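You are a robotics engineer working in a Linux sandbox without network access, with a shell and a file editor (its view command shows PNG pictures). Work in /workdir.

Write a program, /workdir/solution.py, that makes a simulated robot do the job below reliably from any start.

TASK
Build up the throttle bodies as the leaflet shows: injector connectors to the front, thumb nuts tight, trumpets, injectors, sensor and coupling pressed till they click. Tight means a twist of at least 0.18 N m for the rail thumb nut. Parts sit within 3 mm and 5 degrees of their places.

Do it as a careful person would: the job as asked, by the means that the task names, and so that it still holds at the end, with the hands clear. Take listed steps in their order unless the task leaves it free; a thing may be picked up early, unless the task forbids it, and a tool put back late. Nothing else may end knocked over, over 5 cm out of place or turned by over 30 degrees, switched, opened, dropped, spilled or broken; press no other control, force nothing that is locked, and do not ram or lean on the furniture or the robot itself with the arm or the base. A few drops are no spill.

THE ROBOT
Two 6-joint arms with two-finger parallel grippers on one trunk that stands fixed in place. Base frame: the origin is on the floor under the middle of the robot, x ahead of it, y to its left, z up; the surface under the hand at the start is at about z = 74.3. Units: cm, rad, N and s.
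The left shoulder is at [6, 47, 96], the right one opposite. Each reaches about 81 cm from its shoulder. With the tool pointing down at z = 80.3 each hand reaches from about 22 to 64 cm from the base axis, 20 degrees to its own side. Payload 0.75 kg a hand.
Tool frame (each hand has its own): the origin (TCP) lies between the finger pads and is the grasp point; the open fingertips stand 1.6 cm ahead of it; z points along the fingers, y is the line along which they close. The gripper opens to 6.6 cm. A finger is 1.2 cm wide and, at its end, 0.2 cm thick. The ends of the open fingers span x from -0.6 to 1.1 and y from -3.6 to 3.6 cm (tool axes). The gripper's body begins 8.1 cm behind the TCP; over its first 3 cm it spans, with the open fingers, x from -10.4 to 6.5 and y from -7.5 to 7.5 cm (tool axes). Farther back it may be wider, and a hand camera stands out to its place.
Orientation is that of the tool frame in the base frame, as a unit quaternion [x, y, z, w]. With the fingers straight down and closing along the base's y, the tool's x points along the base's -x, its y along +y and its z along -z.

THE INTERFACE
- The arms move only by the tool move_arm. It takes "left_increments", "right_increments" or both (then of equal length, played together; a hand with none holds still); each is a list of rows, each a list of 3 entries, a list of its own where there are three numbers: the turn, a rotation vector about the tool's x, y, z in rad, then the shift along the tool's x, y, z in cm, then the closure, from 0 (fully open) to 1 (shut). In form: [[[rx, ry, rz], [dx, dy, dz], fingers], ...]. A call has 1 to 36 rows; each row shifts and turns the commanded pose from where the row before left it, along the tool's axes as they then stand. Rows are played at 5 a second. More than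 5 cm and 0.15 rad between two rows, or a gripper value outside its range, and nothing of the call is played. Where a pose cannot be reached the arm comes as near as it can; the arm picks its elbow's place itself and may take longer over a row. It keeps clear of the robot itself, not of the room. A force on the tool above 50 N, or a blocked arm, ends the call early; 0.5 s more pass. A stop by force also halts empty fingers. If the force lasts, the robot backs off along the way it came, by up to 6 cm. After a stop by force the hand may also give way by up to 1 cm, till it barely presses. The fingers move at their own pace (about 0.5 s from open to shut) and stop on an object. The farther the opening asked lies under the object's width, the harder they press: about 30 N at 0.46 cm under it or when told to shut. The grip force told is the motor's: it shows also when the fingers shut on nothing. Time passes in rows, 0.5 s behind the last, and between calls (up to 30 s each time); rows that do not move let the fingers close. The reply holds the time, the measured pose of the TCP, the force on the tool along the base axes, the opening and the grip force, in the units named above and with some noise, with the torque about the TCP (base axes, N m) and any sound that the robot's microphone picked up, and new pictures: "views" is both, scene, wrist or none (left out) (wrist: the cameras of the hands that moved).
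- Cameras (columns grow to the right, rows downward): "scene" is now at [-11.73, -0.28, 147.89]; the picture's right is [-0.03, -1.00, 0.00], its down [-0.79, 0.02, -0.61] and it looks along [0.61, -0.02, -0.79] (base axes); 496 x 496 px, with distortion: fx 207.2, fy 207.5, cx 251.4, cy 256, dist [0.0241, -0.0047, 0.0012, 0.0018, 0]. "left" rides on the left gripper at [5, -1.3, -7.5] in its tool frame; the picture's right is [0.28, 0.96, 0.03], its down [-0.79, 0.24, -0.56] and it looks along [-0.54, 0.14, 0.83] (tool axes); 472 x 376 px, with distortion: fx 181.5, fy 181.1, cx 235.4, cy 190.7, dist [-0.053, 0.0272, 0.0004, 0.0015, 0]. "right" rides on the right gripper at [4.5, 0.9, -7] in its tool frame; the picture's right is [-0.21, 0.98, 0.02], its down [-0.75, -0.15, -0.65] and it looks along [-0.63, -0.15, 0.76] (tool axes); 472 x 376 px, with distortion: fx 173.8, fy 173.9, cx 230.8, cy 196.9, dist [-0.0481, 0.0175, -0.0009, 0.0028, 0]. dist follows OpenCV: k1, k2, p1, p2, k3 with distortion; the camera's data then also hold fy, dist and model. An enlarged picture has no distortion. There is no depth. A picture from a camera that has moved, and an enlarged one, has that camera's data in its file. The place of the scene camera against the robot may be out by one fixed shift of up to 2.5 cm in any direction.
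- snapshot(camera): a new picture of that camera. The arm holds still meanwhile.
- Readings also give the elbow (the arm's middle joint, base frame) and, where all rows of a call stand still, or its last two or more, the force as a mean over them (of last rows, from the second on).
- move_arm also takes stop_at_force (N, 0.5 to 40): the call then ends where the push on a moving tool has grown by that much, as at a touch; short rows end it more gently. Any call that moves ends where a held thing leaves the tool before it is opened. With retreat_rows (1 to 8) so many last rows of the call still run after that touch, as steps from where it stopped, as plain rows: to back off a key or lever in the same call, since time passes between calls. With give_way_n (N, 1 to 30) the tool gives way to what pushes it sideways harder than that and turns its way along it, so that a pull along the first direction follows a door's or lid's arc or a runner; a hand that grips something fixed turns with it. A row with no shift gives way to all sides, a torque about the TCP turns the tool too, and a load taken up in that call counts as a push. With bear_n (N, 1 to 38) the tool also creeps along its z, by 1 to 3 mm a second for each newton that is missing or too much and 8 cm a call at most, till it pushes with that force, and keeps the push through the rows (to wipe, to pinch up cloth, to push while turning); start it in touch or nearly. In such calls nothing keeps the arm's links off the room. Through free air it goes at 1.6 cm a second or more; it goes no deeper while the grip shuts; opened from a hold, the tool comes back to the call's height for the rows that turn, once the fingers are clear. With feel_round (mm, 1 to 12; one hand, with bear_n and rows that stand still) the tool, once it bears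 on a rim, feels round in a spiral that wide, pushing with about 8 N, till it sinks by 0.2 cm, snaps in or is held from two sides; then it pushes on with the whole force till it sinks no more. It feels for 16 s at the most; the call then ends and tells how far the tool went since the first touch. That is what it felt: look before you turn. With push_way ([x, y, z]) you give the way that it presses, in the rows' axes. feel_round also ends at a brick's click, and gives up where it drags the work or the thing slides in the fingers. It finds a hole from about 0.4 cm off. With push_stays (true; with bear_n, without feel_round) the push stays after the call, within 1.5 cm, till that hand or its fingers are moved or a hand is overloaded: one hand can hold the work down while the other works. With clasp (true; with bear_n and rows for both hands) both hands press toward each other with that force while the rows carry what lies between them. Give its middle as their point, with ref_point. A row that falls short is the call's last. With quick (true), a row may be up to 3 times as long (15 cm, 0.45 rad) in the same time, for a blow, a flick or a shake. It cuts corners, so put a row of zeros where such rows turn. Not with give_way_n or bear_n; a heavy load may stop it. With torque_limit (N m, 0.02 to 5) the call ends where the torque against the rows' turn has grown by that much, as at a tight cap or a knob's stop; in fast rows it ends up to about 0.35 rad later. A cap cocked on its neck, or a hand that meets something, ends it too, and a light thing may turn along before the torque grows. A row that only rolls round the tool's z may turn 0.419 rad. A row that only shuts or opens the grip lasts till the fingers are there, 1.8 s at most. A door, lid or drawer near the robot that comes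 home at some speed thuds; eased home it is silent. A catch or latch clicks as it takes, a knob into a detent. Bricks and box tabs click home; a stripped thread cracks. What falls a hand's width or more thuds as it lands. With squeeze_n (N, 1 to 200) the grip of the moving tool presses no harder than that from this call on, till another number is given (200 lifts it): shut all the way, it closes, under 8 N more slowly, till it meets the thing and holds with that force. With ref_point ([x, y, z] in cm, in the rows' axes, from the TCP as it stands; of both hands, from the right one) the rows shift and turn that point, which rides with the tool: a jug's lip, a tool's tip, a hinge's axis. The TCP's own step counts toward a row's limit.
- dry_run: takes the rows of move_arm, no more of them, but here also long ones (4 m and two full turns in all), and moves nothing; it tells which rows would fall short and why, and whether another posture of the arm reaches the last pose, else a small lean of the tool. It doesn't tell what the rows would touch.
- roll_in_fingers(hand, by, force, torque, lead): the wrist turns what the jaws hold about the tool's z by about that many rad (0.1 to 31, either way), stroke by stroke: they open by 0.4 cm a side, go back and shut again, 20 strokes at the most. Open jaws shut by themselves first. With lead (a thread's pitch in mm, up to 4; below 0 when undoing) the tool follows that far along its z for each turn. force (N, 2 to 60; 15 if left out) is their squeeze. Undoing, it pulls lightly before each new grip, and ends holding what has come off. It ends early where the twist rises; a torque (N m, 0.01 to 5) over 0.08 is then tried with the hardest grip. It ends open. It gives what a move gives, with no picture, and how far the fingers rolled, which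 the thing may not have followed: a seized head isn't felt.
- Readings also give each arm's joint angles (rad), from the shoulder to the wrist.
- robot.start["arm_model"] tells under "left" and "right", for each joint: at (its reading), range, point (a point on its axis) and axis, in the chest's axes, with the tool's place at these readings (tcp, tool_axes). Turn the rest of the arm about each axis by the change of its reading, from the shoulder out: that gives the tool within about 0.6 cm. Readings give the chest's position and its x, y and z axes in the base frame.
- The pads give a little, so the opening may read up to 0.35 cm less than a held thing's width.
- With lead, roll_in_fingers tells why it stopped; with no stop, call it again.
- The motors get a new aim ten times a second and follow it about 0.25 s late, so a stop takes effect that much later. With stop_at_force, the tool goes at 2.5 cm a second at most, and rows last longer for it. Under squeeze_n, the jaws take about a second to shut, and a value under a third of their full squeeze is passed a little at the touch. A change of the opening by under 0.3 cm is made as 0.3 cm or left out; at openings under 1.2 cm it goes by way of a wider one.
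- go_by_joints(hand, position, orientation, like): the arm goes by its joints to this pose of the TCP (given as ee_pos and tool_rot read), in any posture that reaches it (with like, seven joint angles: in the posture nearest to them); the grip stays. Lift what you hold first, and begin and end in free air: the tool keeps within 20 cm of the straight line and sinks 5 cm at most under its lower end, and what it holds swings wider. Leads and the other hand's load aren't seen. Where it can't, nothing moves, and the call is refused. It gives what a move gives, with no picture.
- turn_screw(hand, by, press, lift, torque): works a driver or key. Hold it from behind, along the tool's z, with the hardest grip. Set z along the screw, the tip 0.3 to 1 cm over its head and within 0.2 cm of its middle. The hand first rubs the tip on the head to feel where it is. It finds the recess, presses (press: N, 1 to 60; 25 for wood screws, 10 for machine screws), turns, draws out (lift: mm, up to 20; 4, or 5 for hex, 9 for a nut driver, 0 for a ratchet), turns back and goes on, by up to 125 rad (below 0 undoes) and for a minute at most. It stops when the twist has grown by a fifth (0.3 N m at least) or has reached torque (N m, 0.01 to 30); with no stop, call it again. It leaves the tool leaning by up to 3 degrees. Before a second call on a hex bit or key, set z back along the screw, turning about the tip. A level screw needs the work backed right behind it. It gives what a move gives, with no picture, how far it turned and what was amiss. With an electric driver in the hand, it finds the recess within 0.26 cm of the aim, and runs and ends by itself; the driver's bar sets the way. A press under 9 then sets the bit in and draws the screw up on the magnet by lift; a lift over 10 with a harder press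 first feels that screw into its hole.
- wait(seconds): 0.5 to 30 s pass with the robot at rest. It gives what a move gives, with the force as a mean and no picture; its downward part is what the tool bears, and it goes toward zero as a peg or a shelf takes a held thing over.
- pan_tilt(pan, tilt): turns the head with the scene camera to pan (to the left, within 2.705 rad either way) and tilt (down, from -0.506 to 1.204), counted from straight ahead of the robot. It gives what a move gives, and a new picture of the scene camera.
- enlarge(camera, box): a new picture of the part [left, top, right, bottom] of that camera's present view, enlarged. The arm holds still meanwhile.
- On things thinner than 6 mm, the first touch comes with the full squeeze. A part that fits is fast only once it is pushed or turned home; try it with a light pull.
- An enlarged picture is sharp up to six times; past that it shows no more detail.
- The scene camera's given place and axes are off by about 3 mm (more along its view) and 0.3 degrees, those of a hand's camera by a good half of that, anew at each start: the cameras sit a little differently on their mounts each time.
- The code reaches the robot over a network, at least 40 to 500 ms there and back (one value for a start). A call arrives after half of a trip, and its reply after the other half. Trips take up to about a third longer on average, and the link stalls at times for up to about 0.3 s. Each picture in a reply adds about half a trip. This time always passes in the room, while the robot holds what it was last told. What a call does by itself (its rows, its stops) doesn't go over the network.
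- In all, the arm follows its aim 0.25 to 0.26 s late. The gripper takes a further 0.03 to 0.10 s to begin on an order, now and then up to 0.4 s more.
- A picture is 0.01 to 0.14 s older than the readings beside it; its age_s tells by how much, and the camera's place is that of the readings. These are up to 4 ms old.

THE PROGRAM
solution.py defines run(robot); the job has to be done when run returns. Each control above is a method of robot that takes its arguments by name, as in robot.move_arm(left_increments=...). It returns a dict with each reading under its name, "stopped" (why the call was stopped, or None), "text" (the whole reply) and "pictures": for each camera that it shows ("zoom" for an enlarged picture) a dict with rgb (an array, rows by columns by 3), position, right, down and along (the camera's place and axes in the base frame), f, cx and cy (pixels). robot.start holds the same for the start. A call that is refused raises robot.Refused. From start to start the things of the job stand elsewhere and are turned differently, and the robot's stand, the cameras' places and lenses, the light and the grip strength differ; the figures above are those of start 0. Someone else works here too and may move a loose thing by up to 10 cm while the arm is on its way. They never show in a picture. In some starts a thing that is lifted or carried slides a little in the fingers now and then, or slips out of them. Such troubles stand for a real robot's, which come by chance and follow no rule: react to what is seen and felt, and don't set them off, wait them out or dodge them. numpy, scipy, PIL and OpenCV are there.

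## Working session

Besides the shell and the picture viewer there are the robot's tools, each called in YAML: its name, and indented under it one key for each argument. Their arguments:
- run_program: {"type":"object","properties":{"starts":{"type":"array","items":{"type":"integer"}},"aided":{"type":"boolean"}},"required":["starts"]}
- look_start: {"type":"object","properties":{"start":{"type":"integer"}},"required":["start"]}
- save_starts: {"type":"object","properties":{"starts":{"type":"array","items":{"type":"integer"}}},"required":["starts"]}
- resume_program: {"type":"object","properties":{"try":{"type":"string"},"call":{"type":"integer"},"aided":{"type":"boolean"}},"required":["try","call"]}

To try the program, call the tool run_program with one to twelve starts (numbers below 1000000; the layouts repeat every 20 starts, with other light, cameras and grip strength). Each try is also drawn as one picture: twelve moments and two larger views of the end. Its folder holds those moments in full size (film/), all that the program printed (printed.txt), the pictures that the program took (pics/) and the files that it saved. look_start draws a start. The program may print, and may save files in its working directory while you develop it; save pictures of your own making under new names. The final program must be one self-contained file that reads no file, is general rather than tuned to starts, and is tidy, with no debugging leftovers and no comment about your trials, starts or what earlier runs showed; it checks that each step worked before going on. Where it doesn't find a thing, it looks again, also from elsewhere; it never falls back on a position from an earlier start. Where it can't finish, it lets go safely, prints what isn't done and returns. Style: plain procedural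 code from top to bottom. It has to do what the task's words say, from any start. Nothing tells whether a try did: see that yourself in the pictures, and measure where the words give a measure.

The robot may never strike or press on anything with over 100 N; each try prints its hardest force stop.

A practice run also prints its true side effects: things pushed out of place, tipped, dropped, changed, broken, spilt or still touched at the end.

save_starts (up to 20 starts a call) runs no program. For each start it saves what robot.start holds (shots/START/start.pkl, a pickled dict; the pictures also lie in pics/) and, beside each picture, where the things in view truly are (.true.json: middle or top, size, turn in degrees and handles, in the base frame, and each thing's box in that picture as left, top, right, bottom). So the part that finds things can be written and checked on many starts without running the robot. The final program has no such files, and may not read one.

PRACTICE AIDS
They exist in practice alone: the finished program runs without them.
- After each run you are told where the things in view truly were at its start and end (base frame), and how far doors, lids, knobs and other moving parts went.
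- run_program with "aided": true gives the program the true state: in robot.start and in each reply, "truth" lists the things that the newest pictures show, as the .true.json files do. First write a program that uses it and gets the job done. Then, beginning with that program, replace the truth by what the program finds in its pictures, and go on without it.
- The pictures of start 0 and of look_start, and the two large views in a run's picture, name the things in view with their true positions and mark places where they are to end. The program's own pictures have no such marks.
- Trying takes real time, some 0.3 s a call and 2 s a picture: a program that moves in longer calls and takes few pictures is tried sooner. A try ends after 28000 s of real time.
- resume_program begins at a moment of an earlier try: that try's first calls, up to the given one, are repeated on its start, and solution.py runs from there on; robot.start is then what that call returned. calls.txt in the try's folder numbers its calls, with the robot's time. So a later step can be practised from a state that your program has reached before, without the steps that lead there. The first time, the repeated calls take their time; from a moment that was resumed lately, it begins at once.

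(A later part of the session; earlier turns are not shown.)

```bash
cd /workdir && cat src/j_run.py
```

```text
# ---------------------------------------------------------------- the job

# The leaflet's steps: each part and the place of its foot on the bank.
STEPS = ([('sensor', (-13.08, 3.0, 2.4))] + [('injector', (x, RAIL_Y, 2.4)) for x in BODY_X]
         + [('rail', (0, -3.28, 6.8)), ('nut', (-11.57, -3.34, 8.8)), ('nut', (11.5, -3.32, 8.8))]
         + [('coupling', (0, -3.33, 8.8))] + [('ring', (x, BODY_Y, 6.3)) for x in BODY_X[::-1]]
         + [(size + ' trumpet', (x, BODY_Y, 7.0)) for size, x in zip(('short', 'long', 'short'), BODY_X[::-1])])


def holder():
    return next((hand for hand in HANDS if job.arms[hand].load), None)


def part_on(kind, seat):
    mounted = [part for part in things_of(kind) if part.seat is not None]
    return next((part for part in mounted if norm((part.seat - seat)[:2, 3]) < 3), None)


def set_aside(part, shunned=(), hands=HANDS):
    """Takes a part to a free place; if it is hemmed in, the nearest neighbour that may be in the hand's way instead."""
    if not holder():
        goals, place = free_goals(part, shunned, hands), centre_of(part)[:2]
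        best = plan(part, goals)
        if best.cost == np.inf:
            best = plan(part, tow_goals(part) if part.kind == 'ring' else goals, far=True)
            if best.cost < np.inf and part.kind == 'ring':
                return tow(best)
        lane = place + np.arange(15)[:, None] * unit(shoulder(nearest_hand(place))[:2] - place)
        zone = cKDTree(np.vstack([lane + 6 * way for way in circle(6, 4)]))
        for other in sorted(loose_parts(), key=lambda thing: norm(footprint(thing) - place, axis=1).min()):
            if best.cost == np.inf and other is not part and distance(zone, footprint(other), 4) < 4:
                shunned, hands = [*shunned, zone.data], HANDS
                best = plan(other, free_goals(other, shunned))
        if best.cost == np.inf:
            raise Trouble(f'no hand gets hold of the {part.kind}')
        pick(best)
    put_down(holder(), shunned, hands)


def bring_bank():
    """One round of drawing the bank to where both hands reach all its seats; tells whether it stands there."""
    survey(PARTS)
    if job.middle is None:
        job.middle = np.percentile([centre_of(thing)[1] for thing in job.things], (0, 100)).mean()
    if len(bank_path(0)) < 5:
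        return True
    delay, swept, blockers = slide_plan()
    if blockers or holder():
        set_aside(max(blockers, key=lambda part: shape_of(part.kind).centre[2], default=None), swept)
    else:
        slide_bank(delay)
    return False


def bring_part(parts, seat):
    """Brings the handiest of some parts to a seat; if no grasp serves for that, nearer to a hand that could fit it."""
    part, goals, goal = parts[0], seat_goals(parts[0].kind, seat), None
    if not holder():
        best = min((plan(some, goals) for some in parts), key=lambda option: option.cost)
        if best.cost < np.inf:
            pick(best)
    if holder() and job.arms[holder()].load.kind == part.kind:
        goal = best_goal(holder(), goals)
    if goal is None:
        set_aside(part, hands=fitting_hands(part, goals) or HANDS)
    else:
        insert(holder(), inverse(job.bank.pose) @ goal)


def bring_ring(rings, seat):
    """Brings the handiest ring to a neck, or else nearer to a hand that reaches the neck."""
    hands = neck_hands(seat)
    if not holder():
        best = min((plan(ring, [(ring.pose, 0)], hands) for ring in rings), key=lambda option: option.cost)
        if best.cost < np.inf:
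            pick(best)
    if holder() in hands and job.arms[holder()].load.kind == 'ring':
        place_ring(holder(), seat)
    else:
        set_aside(min(rings, key=lambda ring: norm(centre_of(ring) - shoulder(hands[-1]))), hands=hands)


def mount(kind, seat):
    """One round of work on a seat; tells whether its part is home."""
    part = part_on(kind, seat)
    if part is None or job.shaken:
        survey()
    if len(bank_path(0)) > 12 and loose_parts('rail'):
        bring_bank()
        return False
    if part is None:
        if not loose_parts(kind):
            survey([kind])
        if not loose_parts(kind):
            raise Trouble(f'no {kind} is to be found')
        (bring_ring if kind == 'ring' else bring_part)(loose_parts(kind), seat)
        return False
    if kind == 'ring':
        return check_ring(part, seat)
    if job.fastened and kind != 'injector':
        return True
    felt = (part.seat - seat)[2, 3]
    hand, axes = inspect(part, seat)
    height, tilt = (part.seat - seat)[2, 3], np.arccos(min(part.seat[2, 2], 1))
    spin = abs(bearing(part.seat[:, 0])) if kind == 'injector' else 0
    if kind == 'rail' and job.efforts < 3:
        return max(felt, height) < 0.8 and not job.efforts or ease_rail(part, seat)
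    if job.fastened and spin < 4.5 * DEG:
        return True
    if job.efforts > 6 and height < 0.4 and spin < 4.5 * DEG:
        print(f'No click was heard, but the {kind} is pressed fully down.')
        return True
    if job.fastened or kind == 'rail' or height > PARTS[kind].entered + 0.2 or tilt > 12 * DEG or spin > 25 * DEG:
        bring_part([part], seat)
    elif kind == 'nut':
        return tighten(hand, seat)
    else:
        push_home(hand, axes, part, seat)
    return False


def recover(hand):
    """After a mishap: lets go of whatever is not safely held, and takes the hand up into free air."""
    arm = job.arms[hand]
    if tool_pose(hand)[2, 3] > job.table + 24 and arm.load is None:
        return anchor(hand)
    relax(hand)
    if arm.load and arm.load.seat is None:
        try:
            see_load(hand)
        except Trouble:
            if finger_gap(hand) > 0.5:
                put_down(hand)
            else:
                forget(arm.load)
            arm.load = None
    else:
        arm.load, squeeze = None, finger_gap(hand) - OPEN * (1 - arm.closure)
        set_fingers(hand, finger_gap(hand) + 1.5 * np.sign(squeeze) * (abs(squeeze) > 0.15))
    glide(hand, raised(hand, tool_pose(hand), np.clip(job.table + 18 - tool_pose(hand)[2, 3], 1, 8)))
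    anchor(hand)


def persist(step, *arguments, rounds=14):
    """Repeats a round of work until it is done, recovering from mishaps; tells whether it got done."""
    for _ in range(rounds):
        try:
            if step(*arguments):
                return True
        except (Trouble, job.robot.Refused) as trouble:
            print(f'Trying again: {trouble}')
            job.shaken = True
            for hand in HANDS:
                try:
                    recover(hand)
                except (Trouble, job.robot.Refused) as trouble:
                    print(f'While recovering: {trouble}')
    return False


def prepare():
    """Finds the bank and calibrates the arms on it."""
    clear_view()
    job.bank = Record(kind='bank', pose=find_bank(table_views()), seat=np.eye(4))
    job.things = [job.bank]
    calibrate()
    return True


def build(kind, place):
    seat, job.fastened = shift(*np.array(place) * job.scale), False
    if not persist(mount, kind, seat):
        return False
    part_on(kind, seat).seat = seat
    return True


def stand_back():
    """Sets down whatever is still held and takes both hands away."""
    if holder():
        put_down(holder())
    for hand in HANDS:
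        park(hand)
    return True


def run(robot):
    set_up(robot)
    undone = list(STEPS)
    if persist(prepare, rounds=3) and persist(bring_bank):
        while undone and build(*undone[0]):
            undone.pop(0)
    if job.things:
        persist(stand_back, rounds=3)
    print('Not mounted: ' + ', '.join(kind for kind, _ in undone) if undone else 'All parts are mounted.')
```

```bash
cd /workdir && cat src/a_geometry.py src/d_arms.py
```

```text
"""Builds up the throttle body bank as its leaflet shows. Units: cm, rad, N; poses are 4 x 4 matrices.

The head camera finds the things, both arms are calibrated on the bank, and the hand cameras guide every grasp and
every fit by matching the shapes below to the pictures. World frame: the base frame as the head camera has it.
"""
from itertools import product
from types import SimpleNamespace as Record

import cv2
import numpy as np
from scipy.spatial import ConvexHull, cKDTree
from scipy.spatial.transform import Rotation

HANDS = ('left', 'right')
DEG = np.pi / 180
UP = np.array([0, 0, 1.0])
norm = np.linalg.norm
job = Record()


class Trouble(Exception):
    """A step did not come off."""


# ---------------------------------------------------------------- poses

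def shift(x=0.0, y=0.0, z=0.0):
    pose = np.eye(4)
    pose[:3, 3] = x, y, z
    return pose


def turn(x=0.0, y=0.0, z=0.0):
    pose = np.eye(4)
    pose[:3, :3] = cv2.Rodrigues(np.array([x, y, z], float))[0]
    return pose


def frame(axes, origin):
    pose = shift(*origin)
    pose[:3, :3] = axes
    return pose


def inverse(pose):
    return frame(pose[:3, :3].T, -pose[:3, :3].T @ pose[:3, 3])


def apply(pose, points):
    return np.asarray(points, float) @ pose[:3, :3].T + pose[:3, 3]


def nudge(step, pivot):
    """The motion that turns by step[3:] about the pivot and shifts by step[:3]."""
    return shift(*(pivot + step[:3])) @ turn(*step[3:]) @ shift(*-pivot)


def step_of(motion, pivot=np.zeros(3)):
    """The inverse of nudge."""
    return np.r_[apply(motion, pivot) - pivot, Rotation.from_matrix(motion[:3, :3]).as_rotvec()]


def unit(vector):
    return vector / (norm(vector, axis=-1, keepdims=True) + 1e-12)


def bearing(vector):
    return np.arctan2(vector[1], vector[0])


# ---------------------------------------------------------------- arms

SHOULDERS = {'left': np.array([6, 47, 96.0]), 'right': np.array([6, -47, 96.0])}
LINKS = ((2, (0, 0, 0)), (1, (6, 0, 30)), (1, (20, 0, 0)), (0, (10, 0, 0)), (1, (10.5, 0, 0)), (0, (9.5, 0, 0)))
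UPPER_ARM, FOREARM, HAND_LENGTH, STRETCH = np.hypot(6, 30), 30.0, 20.0, 59.3
LOWEST = np.array([-2.0, -0.9, 0.58, -2.6, 0.3, -2.85])
HIGHEST = np.array([2.0, 1.19, 2.6, 2.6, 2.05, 2.85])
STIFFNESS = np.array([180, 150, 250, 80, 110, 20.0])
OPEN, FINGERTIP = 6.6, np.array([0.3, 0, 1.616])


def forward_kinematics(hand, joints):
    """The tool's pose, and each joint's axis and place."""
    pose, axes, places = shift(*SHOULDERS[hand]), [], []
    for (axis, link), angle in zip(LINKS, joints - (0, 0, np.pi / 2, 0, 0, 0)):
        axes.append(pose[:3, axis])
        places.append(pose[:3, 3])
        pose = pose @ turn(*np.eye(3)[axis] * angle) @ shift(*link)
    return pose @ turn(y=np.pi / 2), np.array(axes), np.array(places)


def inverse_kinematics(hand, pose):
    wrist = apply(pose, (0, 0, -HAND_LENGTH)) - SHOULDERS[hand]
    span, waist = min(norm(wrist), UPPER_ARM + FOREARM - 0.01), bearing(wrist)
    rise = np.arctan2(wrist[2], norm(wrist[:2]))
    upper = rise + np.arccos((span ** 2 + UPPER_ARM ** 2 - FOREARM ** 2) / (2 * span * UPPER_ARM))
    fore = rise - np.arccos((span ** 2 + FOREARM ** 2 - UPPER_ARM ** 2) / (2 * span * FOREARM))
    lift = np.arctan2(30, 6) - upper
    rest = turn(y=fore) @ turn(z=-waist) @ pose @ turn(y=-np.pi / 2)
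    return np.array([waist, lift, np.pi / 2 - fore - lift, np.arctan2(rest[1, 0], -rest[2, 0]),
                     np.arccos(np.clip(rest[0, 0], -1, 1)), np.arctan2(rest[0, 1], rest[0, 2])])


def gravity_load(hand, joints):
    """The torque of the arm's own weight on each joint, in N m."""
    tool, axes, places = forward_kinematics(hand, joints)
    centres = np.vstack([(places[:-1] + places[1:]) / 2, apply(tool, (-1.5, 0, -10))])
    weights = np.triu(np.ones((6, 6))) * (0, 0.09, 0.031, 0.04, 0.012, 0.059)
    levers = weights @ centres - weights.sum(1)[:, None] * places
    return levers[:, 0] * axes[:, 1] - levers[:, 1] * axes[:, 0]


def true_pose(hand, joints, errors):
    """Where the tool truly is at these readings: with the joints' offsets and sag, and the misfit of the arm's foot."""
    sag = np.r_[0, errors[6:10], 0] * gravity_load(hand, joints)
    return nudge(errors[10:16], SHOULDERS[hand]) @ forward_kinematics(hand, joints + errors[:6] + sag)[0]


def joints_for(hand, pose):
    """The readings at which the tool truly has this pose."""
    errors = job.errors[hand]
    joints = inverse_kinematics(hand, inverse(nudge(errors[10:16], SHOULDERS[hand])) @ pose) - errors[:6]
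    return joints - np.r_[0, errors[6:10], 0] * gravity_load(hand, joints)


def shoulder(hand):
    """Where a shoulder truly is."""
    return SHOULDERS[hand] + job.errors[hand][10:13]


def nearest_hand(point, hands=HANDS):
    return min(hands, key=lambda hand: norm(shoulder(hand)[:2] - point[:2]))


def reachable(hand, pose):
    if not 20 < norm(apply(pose, (0, 0, -HAND_LENGTH)) - shoulder(hand)) < STRETCH:
        return False
    joints = joints_for(hand, pose)
    return bool((joints > LOWEST).all() and (joints < HIGHEST).all())


def read_pose(hand):
    return frame(Rotation.from_quat(job.reply[hand + '_tool_rot']).as_matrix(), job.reply[hand + '_ee_pos'])


def read_joints(hand):
    """The joint angles that best suit the readings of the tool's pose and of the elbow's place."""
    pose = read_pose(hand)
    joints = inverse_kinematics(hand, pose)
    _, axes, places = forward_kinematics(hand, joints)
    elbow = np.cross(axes, places[2] - places).T * (1, 1, 0, 0, 0, 0)
    slopes = np.vstack([jacobian(hand, joints, np.zeros(3)) * np.c_[[1, 1, 1, 5, 5, 5]], elbow])
    return joints + np.linalg.lstsq(slopes, np.r_[np.zeros(6), job.reply[hand + '_elbow'] - places[2]], rcond=None)[0]


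def tool_pose(hand):
    return true_pose(hand, read_joints(hand), job.errors[hand])


def held_pose(hand):
    return tool_pose(hand) @ inverse(job.arms[hand].grasp)


def finger_gap(hand):
    return job.reply[hand + '_finger_gap']


def twist(hand):
    return job.reply[hand + '_torque'][2]


def jacobian(hand, joints, point):
    """How a point of the tool frame shifts and turns with each joint."""
    tool, axes, places = forward_kinematics(hand, joints)
    return np.r_[np.cross(axes, apply(tool, point) - places).T, axes.T]


def rows_for(hand, aims, pace):
    """The rows that lead the motors' aim through a list of joint angles, by at most so many cm a row."""
    arm = job.arms[hand]
    rows, pose = [], forward_kinematics(hand, arm.aim)[0]
    for aim in aims:
        share, start = 0.0, arm.aim
        while share < 1:
            speed = jacobian(hand, arm.aim, np.zeros(3)) @ (aim - start)
            needed = max(norm(speed[:3]) / pace, norm(speed[3:]) / 0.12, abs(aim - start).max() / 0.15, 1e-6)
            share = min(1.0, share + (1 - share) / np.ceil(needed * (1 - share)) + 1e-9)
            arm.aim = start + share * (aim - start)
            last, pose = pose, forward_kinematics(hand, arm.aim)[0]
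            step = step_of(inverse(last) @ pose)
            rows.append([step[3:].tolist(), step[:3].tolist(), arm.closure])
    return rows


def play(rows, **options):
    """Plays the rows of one hand or both, and listens for a part that clicks home or pops off."""
    count = max(map(len, rows.values()))
    rows = {hand: [[[0] * 3, [0] * 3, job.arms[hand].closure]] * (count - len(own)) + own for hand, own in rows.items()}
    for first in range(0, count, 36):
        job.reply = job.robot.move_arm(**{hand + '_increments': rows[hand][first:first + 36] for hand in rows},
                                       **options)
        heard = str(job.reply.get('heard'))
        job.fastened = 'pop' not in heard and (job.fastened or 'snap' in heard or 'click' in heard)
        if job.reply['stopped'] or 'out of reach' in job.reply['text']:
            for hand in rows:
                job.arms[hand].aim = read_joints(hand)
            raise Trouble(f"a move was stopped: {job.reply['stopped'] or 'out of reach'}")


def command(hand, aims, pace=3.5, **options):
    play({hand: rows_for(hand, aims, pace)}, **options)


def lag_scale(hand, joints):
    """Sag and friction grow with a joint's load."""
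    return 1 + abs(gravity_load(hand, joints))


def aims_for(hand, path):
    """Aims that lie ahead of a path of joint readings by what each joint has lately lagged in that direction."""
    arm = job.arms[hand]
    aims, last, arm.run = [], read_joints(hand), np.zeros(6)
    for joints in path:
        change = joints - last
        arm.run = np.where(change * arm.run > 0, arm.run + change, change)
        ways = np.where(abs(arm.run) > 0.002, arm.run > 0, arm.ways)
        if (ways != arm.ways)[1:3].any():
            aims.append(last + arm.lags[ways, range(6)] * lag_scale(hand, last))
        aims.append(joints + arm.lags[ways, range(6)] * lag_scale(hand, joints))
        last, arm.ways = joints, ways
    return aims


def follow(hand, path, pace=3.5, **options):
    """Moves through joint readings in free air, and learns from how far the joints lag at the end."""
    arm, aims = job.arms[hand], aims_for(hand, path)
    command(hand, aims + aims[-1:], pace, **options)
    surprise = (arm.aim - read_joints(hand)) / lag_scale(hand, path[-1]) - arm.lags[arm.ways, range(6)]
    arm.lags[arm.ways, range(6)] += (abs(arm.run) > 0.015) * 0.3 * np.clip(surprise, -0.002, 0.002)
    arm.friction = abs(job.reply[hand + '_contact_force'][2])


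def touching(hand):
    return job.reply[hand + '_contact_force'][2] > job.arms[hand].friction + 5


def relax(*hands):
    """Takes the strain off the arms."""
    rows = {}
    for hand in hands:
        arm, joints = job.arms[hand], read_joints(hand)
        rows[hand] = rows_for(hand, np.linspace(arm.aim, joints + arm.lags.mean(0) * lag_scale(hand, joints), 3), 4)
    play(rows)


def glide(hand, pose, pace=1.0, **options):
    """Moves the tool along a straight line."""
    start = tool_pose(hand)
    step = step_of(pose @ inverse(start), start[:3, 3])
    count = int(max(norm(step[:3]) / pace, norm(step[3:]) / 0.1)) + 1
    path = [joints_for(hand, nudge(step * (k + 1) / count, start[:3, 3]) @ start) for k in range(count)]
    follow(hand, np.clip(path, LOWEST - 0.1, HIGHEST + 0.02), **options)


def fine_step(hand, joints, point, error):
    """The joint step that moves a point of the tool by an error while the elbow, which sticks, stays as it is."""
    weights = np.array([1, 1, 1, 2, 2, 2])
    slopes = jacobian(hand, joints, point) * weights[:, None] * (1, 1, 0, 1, 1, 1)
    return np.linalg.lstsq(slopes, error * weights, rcond=None)[0]


def backed_off(hand, pose, offset):
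    """The pose at this offset from which fine steps lead to the given one."""
    joints = joints_for(hand, pose)
    return true_pose(hand, joints + fine_step(hand, joints, FINGERTIP, np.r_[offset, 0, 0, 0]), job.errors[hand])


def pose_error(hand, pose, point):
    tool = tool_pose(hand)
    return step_of(pose @ inverse(tool), apply(tool, point))


def creep(hand, pose, point=FINGERTIP, **options):
    """One fine step toward a pose. The shoulder's play is taken up where it turns round; a small rise is left out."""
    arm, joints, error = job.arms[hand], read_joints(hand), pose_error(hand, pose, point)
    error[2] *= not 0 < error[2] < 0.25
    step, start = fine_step(hand, joints, point, error), arm.aim.copy()
    way = int(step[1] > 0)
    if abs(step[1]) > 0.001 and way != arm.ways[1]:
        start[1] = joints[1] + (0.9 * arm.lags[way, 1] + 0.1 * arm.lags[1 - way, 1]) * lag_scale(hand, joints)[1]
        arm.ways[1] = way
    count = int(norm(error[:3]) / 0.7) + 1
    command(hand, [start + step * min(k / count, 1) for k in range(count + 2)], **options)


def settle(hand, pose, point=FINGERTIP, within=0.05, slack=0.12):
    """Creeps until a point of the tool is within so many cm of its place sideways, and no higher than the slack."""
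    for _ in range(8):
        error = pose_error(hand, pose, point)
        if touching(hand) or norm(error[:2]) < within and -slack < error[2] < slack + 0.25:
            break
        creep(hand, pose, point)


def set_fingers(hand, gap, **options):
    job.arms[hand].closure = float(np.clip(1 - gap / OPEN, 0, 1))
    command(hand, [job.arms[hand].aim] * 2, **options)


def roll(hand, angle, step=0.4, **options):
    """Rolls the wrist alone."""
    count = int(abs(angle) / step) + 1
    job.arms[hand].aim = job.arms[hand].aim + (0, 0, 0, 0, 0, angle)
    play({hand: [[[0, 0, angle / count * (k < count)], [0, 0, 0], job.arms[hand].closure] for k in range(count + 2)]},
         **options)


def anchor(hand):
    """In free air: gives the motors a known aim, from which the rows then count."""
    arm, joints = job.arms[hand], read_joints(hand)
    aim = joints + arm.lags.mean(0) * lag_scale(hand, joints)
    pose = forward_kinematics(hand, aim)[0]
    job.reply = job.robot.go_by_joints(hand=hand, position=pose[:3, 3].tolist(), like=job.reply[hand + '_joint angles'],
                                       orientation=Rotation.from_matrix(pose[:3, :3]).as_quat().tolist())
    arm.aim = aim


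def pointing(way, lean=0.0, roll=0.0):
    """The tool's axes with the fingers leaning from straight down toward a bearing."""
    return turn(z=way) @ turn(y=np.pi - lean) @ turn(z=roll)


def rest_pose(hand):
    way = np.sign(SHOULDERS[hand][1]) * 20 * DEG
    return shift(*SHOULDERS[hand]) @ turn(z=way) @ shift(x=33, z=6) @ pointing(0)


def set_up(robot):
    """Starts the job's records."""
    vars(job).clear()
    vars(job).update(robot=robot, reply=robot.start, scale=0.97, table=74.3, shapes={}, lenses={}, greys={}, arms={},
                     things=[], bank=None, middle=None, fastened=False, efforts=0, shaken=False,
                     errors={'scene': np.zeros(3), 'left': np.zeros(22), 'right': np.zeros(22)})
    for hand in HANDS:
        job.lenses[hand] = robot.start['pictures'].get(hand) or robot.snapshot(camera=hand)['pictures'][hand]
        job.arms[hand] = Record(mount=inverse(read_pose(hand)) @ given_pose(job.lenses[hand]), aim=read_joints(hand),
                                closure=0.0, friction=5.0, ways=np.ones(6, int), load=None, grasp=None,
                                lags=np.array([[-2, -5.2, -3.4, -2, -1, -2], [2, -0.5, 0, 2, 1, 2]]) / 1000)


def clear_view():
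    """Swings the arms out of the head camera's way and turns that to the table."""
    for hand in HANDS:
        anchor(hand)
        follow(hand, [joints_for(hand, rest_pose(hand))])
    job.lenses['scene'] = job.robot.pan_tilt(pan=0, tilt=0.88)['pictures']['scene']
    job.greys['scene'] = np.median(job.lenses['scene']['rgb'][200:300, 120:380], (0, 1))
```

```bash
cd /workdir && cat src/b_shapes.py src/f_survey.py
```

```text
# ---------------------------------------------------------------- shapes
# A lathe is (x, y, profile); a profile point is (radius, height, colour of the stretch that ends there), and a
# capital colour marks a smooth point. A block is (eight corners, colour). Colours: k black, s silver or white,
# n brown, r red, o orange, a amber, y yellow, g green, b blue.

def box(xs, ys, zs, colour):
    return np.array(list(product(xs, ys, zs)), float), colour


def make_shape(lathes=(), blocks=(), scale=1.0, mesh=0.25):
    """Samples the edges, the outlines and the skin of a body."""
    cones, edges, outline, skin, colours, hulls = [], [], [], [], [], []
    for x, y, profile in lathes:
        for k, (r1, z1, colour) in enumerate(profile):
            if r1 > 0 and colour.islower():
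                edges += [(x + r1 * c, y + r1 * s, z1, -s, c, 0) for c, s in circle(r1, mesh / 3)]
            if k > 0:
                r0, z0 = profile[k - 1][:2]
                cones.append((x, y, r0, z0, r1, z1 + 1e-3 * (z0 == z1)))
                length = np.hypot(r1 - r0, z1 - z0)
                if z1 > z0:
                    outline += [(x, y, r0 + u * (r1 - r0), z0 + u * (z1 - z0), r1 - r0, z1 - z0)
                                for u in fractions(length, mesh / 3)]
                for u in fractions(length, mesh):
                    r = r0 + u * (r1 - r0)
                    skin += [(x + r * c, y + r * s, z0 + u * (z1 - z0)) for c, s in circle(r, mesh)]
                colours += [colour.lower()] * (len(skin) - len(colours))
    for corners, colour in blocks:
        hulls.append(np.unique(ConvexHull(corners * scale).equations.round(5), axis=0))
        for axis in range(3):
            ends = np.moveaxis(corners.reshape(2, 2, 2, 3), axis, 0).reshape(2, 4, 3)
            for a, b in zip(*ends) if colour.islower() else ():
                edges += [(*(a + u * (b - a)), *(b - a)) for u in fractions(norm(b - a), mesh / 3)]
            for a, b, c, d in ends:
                for u in fractions(max(norm(b - a), norm(d - c)), mesh):
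                    p, q = a + u * (b - a), c + u * (d - c)
                    skin += [p + v * (q - p) for v in fractions(norm(q - p), mesh)]
        colours += [colour] * (len(skin) - len(colours))
    edges, skin = np.array(edges) * scale, np.array(skin) * scale
    cloud = np.vstack([skin, edges[::3, :3]])
    centre = (cloud.min(0) + cloud.max(0)) / 2
    return Record(cones=np.reshape(cones, (-1, 6)) * scale, outline=np.reshape(outline, (-1, 6)) * scale, hulls=hulls,
                  edges=edges, skin=skin, colours=np.array(colours), cloud=cloud, centre=centre,
                  radius=norm(cloud - centre, axis=1).max(), mesh=mesh)


def fractions(length, mesh):
    count = max(1, round(length / mesh))
    return (np.arange(count) + 0.5) / count


def circle(radius, mesh):
    angles = 2 * np.pi * fractions(2 * np.pi * radius, mesh)
    return np.c_[np.cos(angles), np.sin(angles)]


def trumpet(height, colour):
    smooth = colour.upper()
    return [(0, 0, [(2.05, 0, colour), (2.3, 0, colour), (2.3, height - 1.2, smooth), (2.42, height - 0.6, smooth),
                    (2.6, height - 0.2, smooth), (2.8, height - 0.2, colour), (2.8, height - 0.1, smooth),
                    (2.6, height, colour), (1.7, height - 1.0, smooth), (1.7, 1.0, colour), (2.05, 1.0, smooth),
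                    (2.05, 0, smooth)])]


BODY_X, BODY_Y, RAIL_Y, STUD_X, SENSOR_XY = (7.5, 0, -7.5), 2.2, -3.4, (11.5, -11.5), (-13.0, 3.0)
BODY = [(2.68, 0.8, 's'), (2.68, 1.12, 's'), (2.5, 1.3, 'S'), (2.5, 6.22, 's'), (2.4, 6.32, 'S'), (1.98, 6.32, 'S'),
        (1.98, 7.87, 's'), (1.86, 8.0, 'S'), (1.62, 8.0, 's'), (1.62, 4.8, 'N'), (0, 4.8, 'y')]
SOCKET = [(1.21, 0.8, 's'), (1.21, 3.6, 's'), (0.42, 3.6, 's'), (0.42, 2.3, 'S'), (0, 2.3, 's')]
POST = [(0.7, 0.8, 's'), (0.7, 6.8, 's'), (0.25, 6.8, 'S'), (0.25, 10.4, 's'), (0, 10.4, 's')]
PLANS = {
    'bank': ([(x, BODY_Y, BODY) for x in BODY_X] + [(x, RAIL_Y, SOCKET) for x in BODY_X] + [(*SENSOR_XY, SOCKET)]
             + [(x, RAIL_Y, POST) for x in STUD_X],
             [box((-15, 15), (-5.96, 5.96), (0, 0.8), 'k'), box((10.8, 11.3), (0.2, 4.2), (2.7, 6.7), 'S')]
             + [box((x - 0.94, x + 0.94), (-2.48, 0), (0.8, 3.0), 's') for x in BODY_X]
             + [box((x - 1.4, x + 1.4), (1.34, 3.06), (2.3, 3.1), 's') for x in (-3.75, 3.75)]),
    'rack': ([], [box((-9.6, 9.6), (-1.8, 1.8), (0.35, 1.8), 's'), box((-11, 11), (-1.7, 1.7), (0, 0.3), 'k')]),
    'sensor': ([(0, 0, [(0, 0, 's'), (0.33, 0, 's'), (0.33, 1.2, 'S'), (1.1, 1.2, 'k'), (1.1, 3.2, 'k'),
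                        (0.9, 3.4, 'k'), (0.6, 3.4, 'k'), (0.6, 4.1, 'y'), (0.5, 4.2, 'y'), (0, 4.2, 'y')])], []),
    'injector': ([(0, 0, [(0, 0, 's'), (0.33, 0, 's'), (0.33, 1.2, 'S'), (0.8, 1.2, 's'), (0.8, 2.4, 's'),
                          (0.8, 4.1, 'g'), (0.7, 4.2, 'g'), (0.45, 4.2, 'g'), (0.45, 4.75, 's'), (0.45, 4.97, 'n'),
                          (0.45, 5.24, 's'), (0.3, 5.4, 's'), (0, 5.4, 's')])],
                 [box((-0.57, 0.57), (-1.9, -0.6), (2.83, 3.75), 'k')]),
    'rail': ([(0, 0, [(0.4, 2.0, 's'), (0.4, 3.1, 's'), (0.29, 3.2, 's'), (0, 3.2, 's')])]
             + [(x, 0, [(0.35, 2.01, 's'), (0, 2.01, 's')]) for x in STUD_X],
             [box((-12.78, 12.78), (-1, 1), (0, 2.0), 'r')]),
    'nut': ([(0, 0, [(0.33, 0, 'k'), (0.75, 0, 'k'), (0.75, 0.5, 'K'), (1.27, 0.5, 'k'), (1.27, 1.37, 'k'),
                     (1.0, 1.5, 'k'), (0.33, 1.5, 'k'), (0.33, 0, 'K')])], []),
    'coupling': ([(0, 0, [(0, 0, 's'), (0.42, 0, 'k'), (0.9, 0, 's'), (0.9, 0.37, 's'), (0.9, 1.15, 'k'),
                          (0.9, 2.28, 's'), (0.79, 2.4, 's'), (0.54, 2.4, 's'), (0.54, 3.24, 'y'), (0.39, 3.4, 'y'),
                          (0, 3.4, 'y')])], []),
    'ring': ([(0, 0, [(2.03, 0, 'o'), (2.48, 0, 'o'), (2.48, 0.69, 'o'), (2.03, 0.69, 'o'), (2.03, 0, 'O')])], []),
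    'short trumpet': (trumpet(4.0, 'b'), []),
    'long trumpet': (trumpet(6.2, 'a'), []),
}


def shape_of(kind):
    key = kind, round(job.scale, 4)
    if key not in job.shapes:
        mesh = 0.4 if kind in ('bank', 'rack') else 0.25 if kind == 'rail' or 'trumpet' in kind else 0.15
        job.shapes[key] = make_shape(*PLANS[kind], job.scale, mesh)
    return job.shapes[key]


def finger_shape(gap):
    """The tapered ends of the fingers, in the tool frame."""
    corners = np.array([(-1.83, 0.49, -3), (-0.16, 0.03, 1.616), (-1.83, 2.27, -3), (-0.16, 0.12, 1.616),
                        (1.7, 0.49, -3), (0.82, 0.03, 1.616), (1.7, 2.27, -3), (0.82, 0.12, 1.616)])
    key = 'fingers', round(gap, 2)
    if key not in job.shapes:
        job.shapes[key] = make_shape([], [((corners + (0, gap / 2, 0)) * (1, side, 1), 'k') for side in (1, -1)])
    return job.shapes[key]


def hidden(shape, points, eye):
    """Which of the points the shape hides from the eye, all in the shape's frame."""
    ray, length = unit(eye - points), norm(eye - points, axis=1)
    x, y, r0, z0, r1, z1 = shape.cones.T
    px, py, pz = points[:, :1] - x, points[:, 1:2] - y, points[:, 2:] - z0
    slope = (r1 - r0) / (z1 - z0)
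    radius, growth = r0 - 0.004 + slope * pz, slope * ray[:, 2:]
    a = ray[:, :1] ** 2 + ray[:, 1:2] ** 2 - growth ** 2 + 1e-12
    b = px * ray[:, :1] + py * ray[:, 1:2] - radius * growth
    disc = b * b - a * (px * px + py * py - radius ** 2)
    covered = np.zeros(len(points), bool)
    for sign in (1, -1):
        far = (sign * np.sqrt(np.maximum(disc, 0)) - b) / a
        along = (pz + far * ray[:, 2:]) / (z1 - z0)
        covered |= ((disc > 0) & (far > 0.06) & (far < length[:, None]) & (along > 0) & (along < 1)).any(1)
    for planes in shape.hulls:
        rate = ray @ planes[:, :3].T + 1e-12
        far = -(points @ planes[:, :3].T + planes[:, 3] + 0.005) / rate
        enter, leave = np.where(rate < 0, far, -1e9).max(1), np.where(rate > 0, far, 1e9).min(1)
        covered |= (leave > enter) & (leave > 0.03) & (enter < length)
    return covered


def contour(shape, eye, stride):
    """Points and tangents of a shape's edges and of the outline that it shows to the eye."""
    x, y, r, z, dr, dz = shape.outline[::stride].T
    lean = (r + dr / dz * (eye[2] - z)) / np.hypot(eye[0] - x, eye[1] - y)
    parts = [shape.edges[::stride]]
    for side in (1, -1):
        angle = np.arctan2(eye[1] - y, eye[0] - x) + side * np.arccos(np.clip(lean, -1, 1))
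        c, s = np.cos(angle), np.sin(angle)
        parts.append(np.c_[x + r * c, y + r * s, z, dr * c, dr * s, dz][abs(lean) < 1])
    parts = np.vstack(parts)
    return parts[:, :3], unit(parts[:, 3:])


# ---------------------------------------------------------------- finding things

# Per kind: how many there are, the colour that gives it away, and how it may lie: (tilt, roll, height, turns to try).
LOOKS = {
    'bank': (1, 'k', [(0, 0, -3, 60), (0, 0, 0, 60), (0, 0, 3, 60)]),
    'rail': (1, 'r', [(0, 0, 0, 45), (90, 0, 0, 60)]),
    'long trumpet': (1, 'a', [(0, 0, 0, 1), (180, 0, 0, 1), (85, 0, 0, 30)]),
    'short trumpet': (2, 'b', [(0, 0, 0, 1), (180, 0, 0, 1), (83, 0, 0, 30)]),
    'ring': (3, 'o', [(0, 0, 0, 1)]),
    'injector': (3, 'g', [(0, 0, 0.6, 24), (90, 90, 0, 30), (90, -90, 0, 30)]),
    'sensor': (1, 'y', [(0, 0, 0.6, 1), (90, 0, 0, 30)]),
    'coupling': (1, 'y', [(0, 0, 0, 1), (90, 0, 0, 30)]),
    'nut': (2, 'k', [(0, 0, 0, 1), (180, 0, 0, 1), (90, 0, 0, 20)]),
}
PEGS = ('sensor', 'injector')


def things_of(kind):
    return [thing for thing in job.things if thing.kind == kind]


def loose_parts(*kinds):
    return [thing for thing in job.things if thing.seat is None and thing.kind in (kinds or LOOKS)]


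def forget(thing):
    job.things = [other for other in job.things if other is not thing]


def centre_of(thing):
    return apply(thing.pose, shape_of(thing.kind).centre)


def footprint(thing):
    return apply(thing.pose, shape_of(thing.kind).cloud[::10])[:, :2]


def screen(picture, *left_out):
    """Tells a picture what may stand in the way: the other things and the hands."""
    picture.screens = [(shape_of(thing.kind), thing.pose) for thing in job.things
                       if not any(thing is other for other in left_out)]
    if picture.camera in HANDS:
        picture.screens.append((finger_shape(finger_gap(picture.camera) - 0.1), tool_pose(picture.camera)))
    else:
        picture.screens += [(shape(finger_gap(hand)), tool_pose(hand))
                            for hand in HANDS for shape in (finger_shape, hand_shape)]
    return picture


def close_up(camera, thing, margin=0.6):
    return screen(zoom(camera, centre_of(thing), shape_of(thing.kind).radius + margin), thing)


def move_bank(pose):
    for thing in job.things:
        if thing.seat is not None:
            thing.pose = pose @ thing.seat


def level(pose):
    return shift(*pose[:2, 3], job.table) @ turn(z=bearing(pose[:, 0]))


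def bank_in(view):
    """The bank's pose and score in a picture of the head camera."""
    return match(screen(view, job.bank), 'bank', [level(job.bank.pose)], 2, [2, 2, 0.05, 0.002, 0.002, 0.1])


def see_bank(hand):
    """Fits the bank afresh, as this hand's camera has it. If that shows little of it, the head's has to agree."""
    pose, score = match(close_up(hand, job.bank), 'bank', [level(job.bank.pose)], 1.2, [1, 1, 0.5, 0.02, 0.02, 0.05])
    if score < SURE - 0.1:
        seen, score = bank_in(close_up('scene', job.bank))
        if score < SURE - 0.1 or norm((seen - pose)[:2, 3]) > 1.2:
            raise Trouble('the bank is not where it was')
    move_bank(pose)


def resting_poses(kind, floor):
    """The poses in which a thing may lie on a floor of this height."""
    for tilt, roll, height, count in LOOKS[kind][2]:
        pose = turn(x=tilt * DEG) @ turn(z=roll * DEG) @ shift(*-shape_of(kind).centre)
        pose = shift(z=floor + height * job.scale - apply(pose, shape_of(kind).cloud)[:, 2].min()) @ pose
        yield from (turn(z=2 * np.pi * k / count) @ pose for k in range(count))


def patches(picture, kind):
    """The places on the table that show a thing's colour where no known thing accounts for it."""
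    shape, colour, eye = shape_of(kind), LOOKS[kind][1], picture.pose[:3, 3]
    mask = (colour_maps(picture)[colour] > 0.5).astype(np.uint8)
    for body, pose in picture.screens:
        points = apply(pose, body.skin[~np.isin(body.colours, list('ksS')) | (colour == 'k')])
        for pixel, far in zip(np.clip(project(picture, points), -99, 999), norm(points - eye, axis=1)):
            cv2.circle(mask, (int(pixel[0]), int(pixel[1])), int((0.3 + body.mesh / 2) * picture.f / far + 1), 0, -1)
    _, _, stats, middles = cv2.connectedComponentsWithStats(cv2.morphologyEx(mask, cv2.MORPH_CLOSE, np.ones((3, 3))))
    places = at_height(picture, middles[1:], job.table + 1)
    shares = stats[1:, 4] * (norm(places - eye, axis=1) / picture.f / shape.mesh) ** 2 / np.sum(shape.colours == colour)
    keep = (shares > 0.04) & (shares < 0.9) & (abs(places[:, :2] - (46, 0)) < (33, 72)).all(1)
    return places[keep][np.argsort(-shares[keep])][:10]


def identify(camera, kind, place):
    """Tries a kind's resting poses on a close-up of a place; gives the best one and its score."""
    shape = shape_of(kind)
    picture = screen(zoom(camera, place, shape.radius + 2), *things_of('bank') * (kind == 'bank'))
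    on_plate = kind != 'bank' and (abs(apply(inverse(job.bank.pose), place)[:2]) < (14, 5)).all()
    guesses = []
    for pose in resting_poses(kind, job.table + 0.8 * on_plate):
        middle = apply(pose, shape.skin[shape.colours == LOOKS[kind][1]].mean(0))
        guesses.append(shift(*at_height(picture, project(picture, place), middle[2]) - middle) @ pose)
    depth = 3 if kind == 'bank' else 0.1
    pose, score = match(picture, kind, guesses, min(6, 0.8 * shape.radius), [3, 3, depth, 0.004, 0.004, 0.3])
    return pose, score * plainness(picture, shape, pose)


def find_bank(views, *finds):
    """Finds the bank by its black plate, wherever it stands, unless one of the given finds is better."""
    for view in views:
        view.screens = []
    finds += tuple(identify('scene', 'bank', place) for view in views for place in patches(view, 'bank'))
    pose, score = max(finds, key=lambda find: find[1], default=(None, 0))
    if score < SURE - 0.1:
        raise Trouble('the bank is not to be seen')
    return pose


def is_known(part, eye):
    """Whether a find is just a known thing again, or one of its kind further along the line of sight."""
    place = centre_of(part)
    return any(norm(np.cross(centre_of(thing) - eye, unit(place - eye)) if thing.kind == part.kind
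                    else centre_of(thing) - place) < 1.5 for thing in job.things)


def find_parts(views, kind):
    """Adds the missing parts of a kind that these views show."""
    finds, tried = [], []
    while len(things_of(kind)) < LOOKS[kind][0]:
        for view in views:
            for place in patches(screen(view), kind):
                if all(norm(place - other) > 1 for other in tried):
                    tried.append(place)
                    pose, score = identify(view.camera, kind, place)
                    doubt = 0.08 * (place[0] > 72) + 0.04 * (pose[2, 2] < 0.9)
                    finds.append((score - doubt, Record(kind=kind, pose=pose, seat=None)))
        finds = [(score, part) for score, part in finds if score > SURE and not is_known(part, views[0].pose[:3, 3])]
        if not finds:
            return
        job.things.append(max(finds, key=lambda find: find[0])[1])


def find_rack():
    """The rack is under the injectors that stand in it."""
    feet = [part.pose[:3, 3] for part in things_of('injector') if part.pose[2, 2] > 0.9 and part.seat is None]
    if len(feet) > 1 and not things_of('rack'):
        rack = Record(kind='rack', pose=level(shift(*np.mean(feet, 0)) @ turn(z=bearing(feet[1] - feet[0]))), seat=None)
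        rack.pose, _ = match(close_up('scene', rack, 3), 'rack', [rack.pose], 4, [3, 3, 0.1, 0.004, 0.004, 0.05])
        job.things.append(rack)


def find_missing(views):
    for kind in list(LOOKS)[1:]:
        find_parts(views, kind)
        find_rack()
    return [kind for kind in LOOKS if len(things_of(kind)) < LOOKS[kind][0]]


def table_views():
    return [zoom('scene', (48, y, job.table), 28) for y in (0, 40, -40)]


def still_there(views, thing):
    """Checks a loose thing in the view that has it nearest the middle; one that is hidden there is trusted."""
    view = screen(min(views, key=lambda view: abs(project(view, centre_of(thing))[0] - view.rgb.shape[1] / 2)), thing)
    shape = shape_of(thing.kind)
    if in_view(view, shape, thing.pose, shape.skin[::5]).mean() < 0.15 or centre_of(thing)[0] < 23:
        return True
    return match(view, thing.kind, [thing.pose], 0.6, [0.5, 0.5, 0.1, 0.004, 0.004, 0.05])[1] > SURE


def survey(wanted=()):
    """Brings the list of things up to date. Where a wanted kind is short, the hands' cameras search the table too."""
    for hand in HANDS:
        park(hand)
    views = table_views()
    pose, score = bank_in(views[0])
    if score < SURE + 0.08:
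        pose = find_bank(views, (pose, score))
        pose = shift(*at_height(views[0], project(views[0], pose[:3, 3]), job.table) - pose[:3, 3]) @ pose
    move_bank(level(pose))
    job.shaken = False
    for part in loose_parts():
        if not any(part is arm.load for arm in job.arms.values()) and not still_there(views, part):
            forget(part)
    missing = find_missing(views)
    for (x, y), hand in product(((46, 8), (26, 18), (60, 30), (40, 56)), HANDS):
        if set(missing) & set(wanted):
            target = np.array([x, np.sign(SHOULDERS[hand][1]) * y, job.table])
            line = (target - SHOULDERS[hand])[:2]
            if job.arms[hand].load is None:
                job.arms[hand].closure = 0.0
            travel(hand, viewpoint(hand, target, bearing(line), min(norm(line), 50), 22, 0))
            missing = find_missing([zoom(hand, target, 40)])
            park(hand)
```

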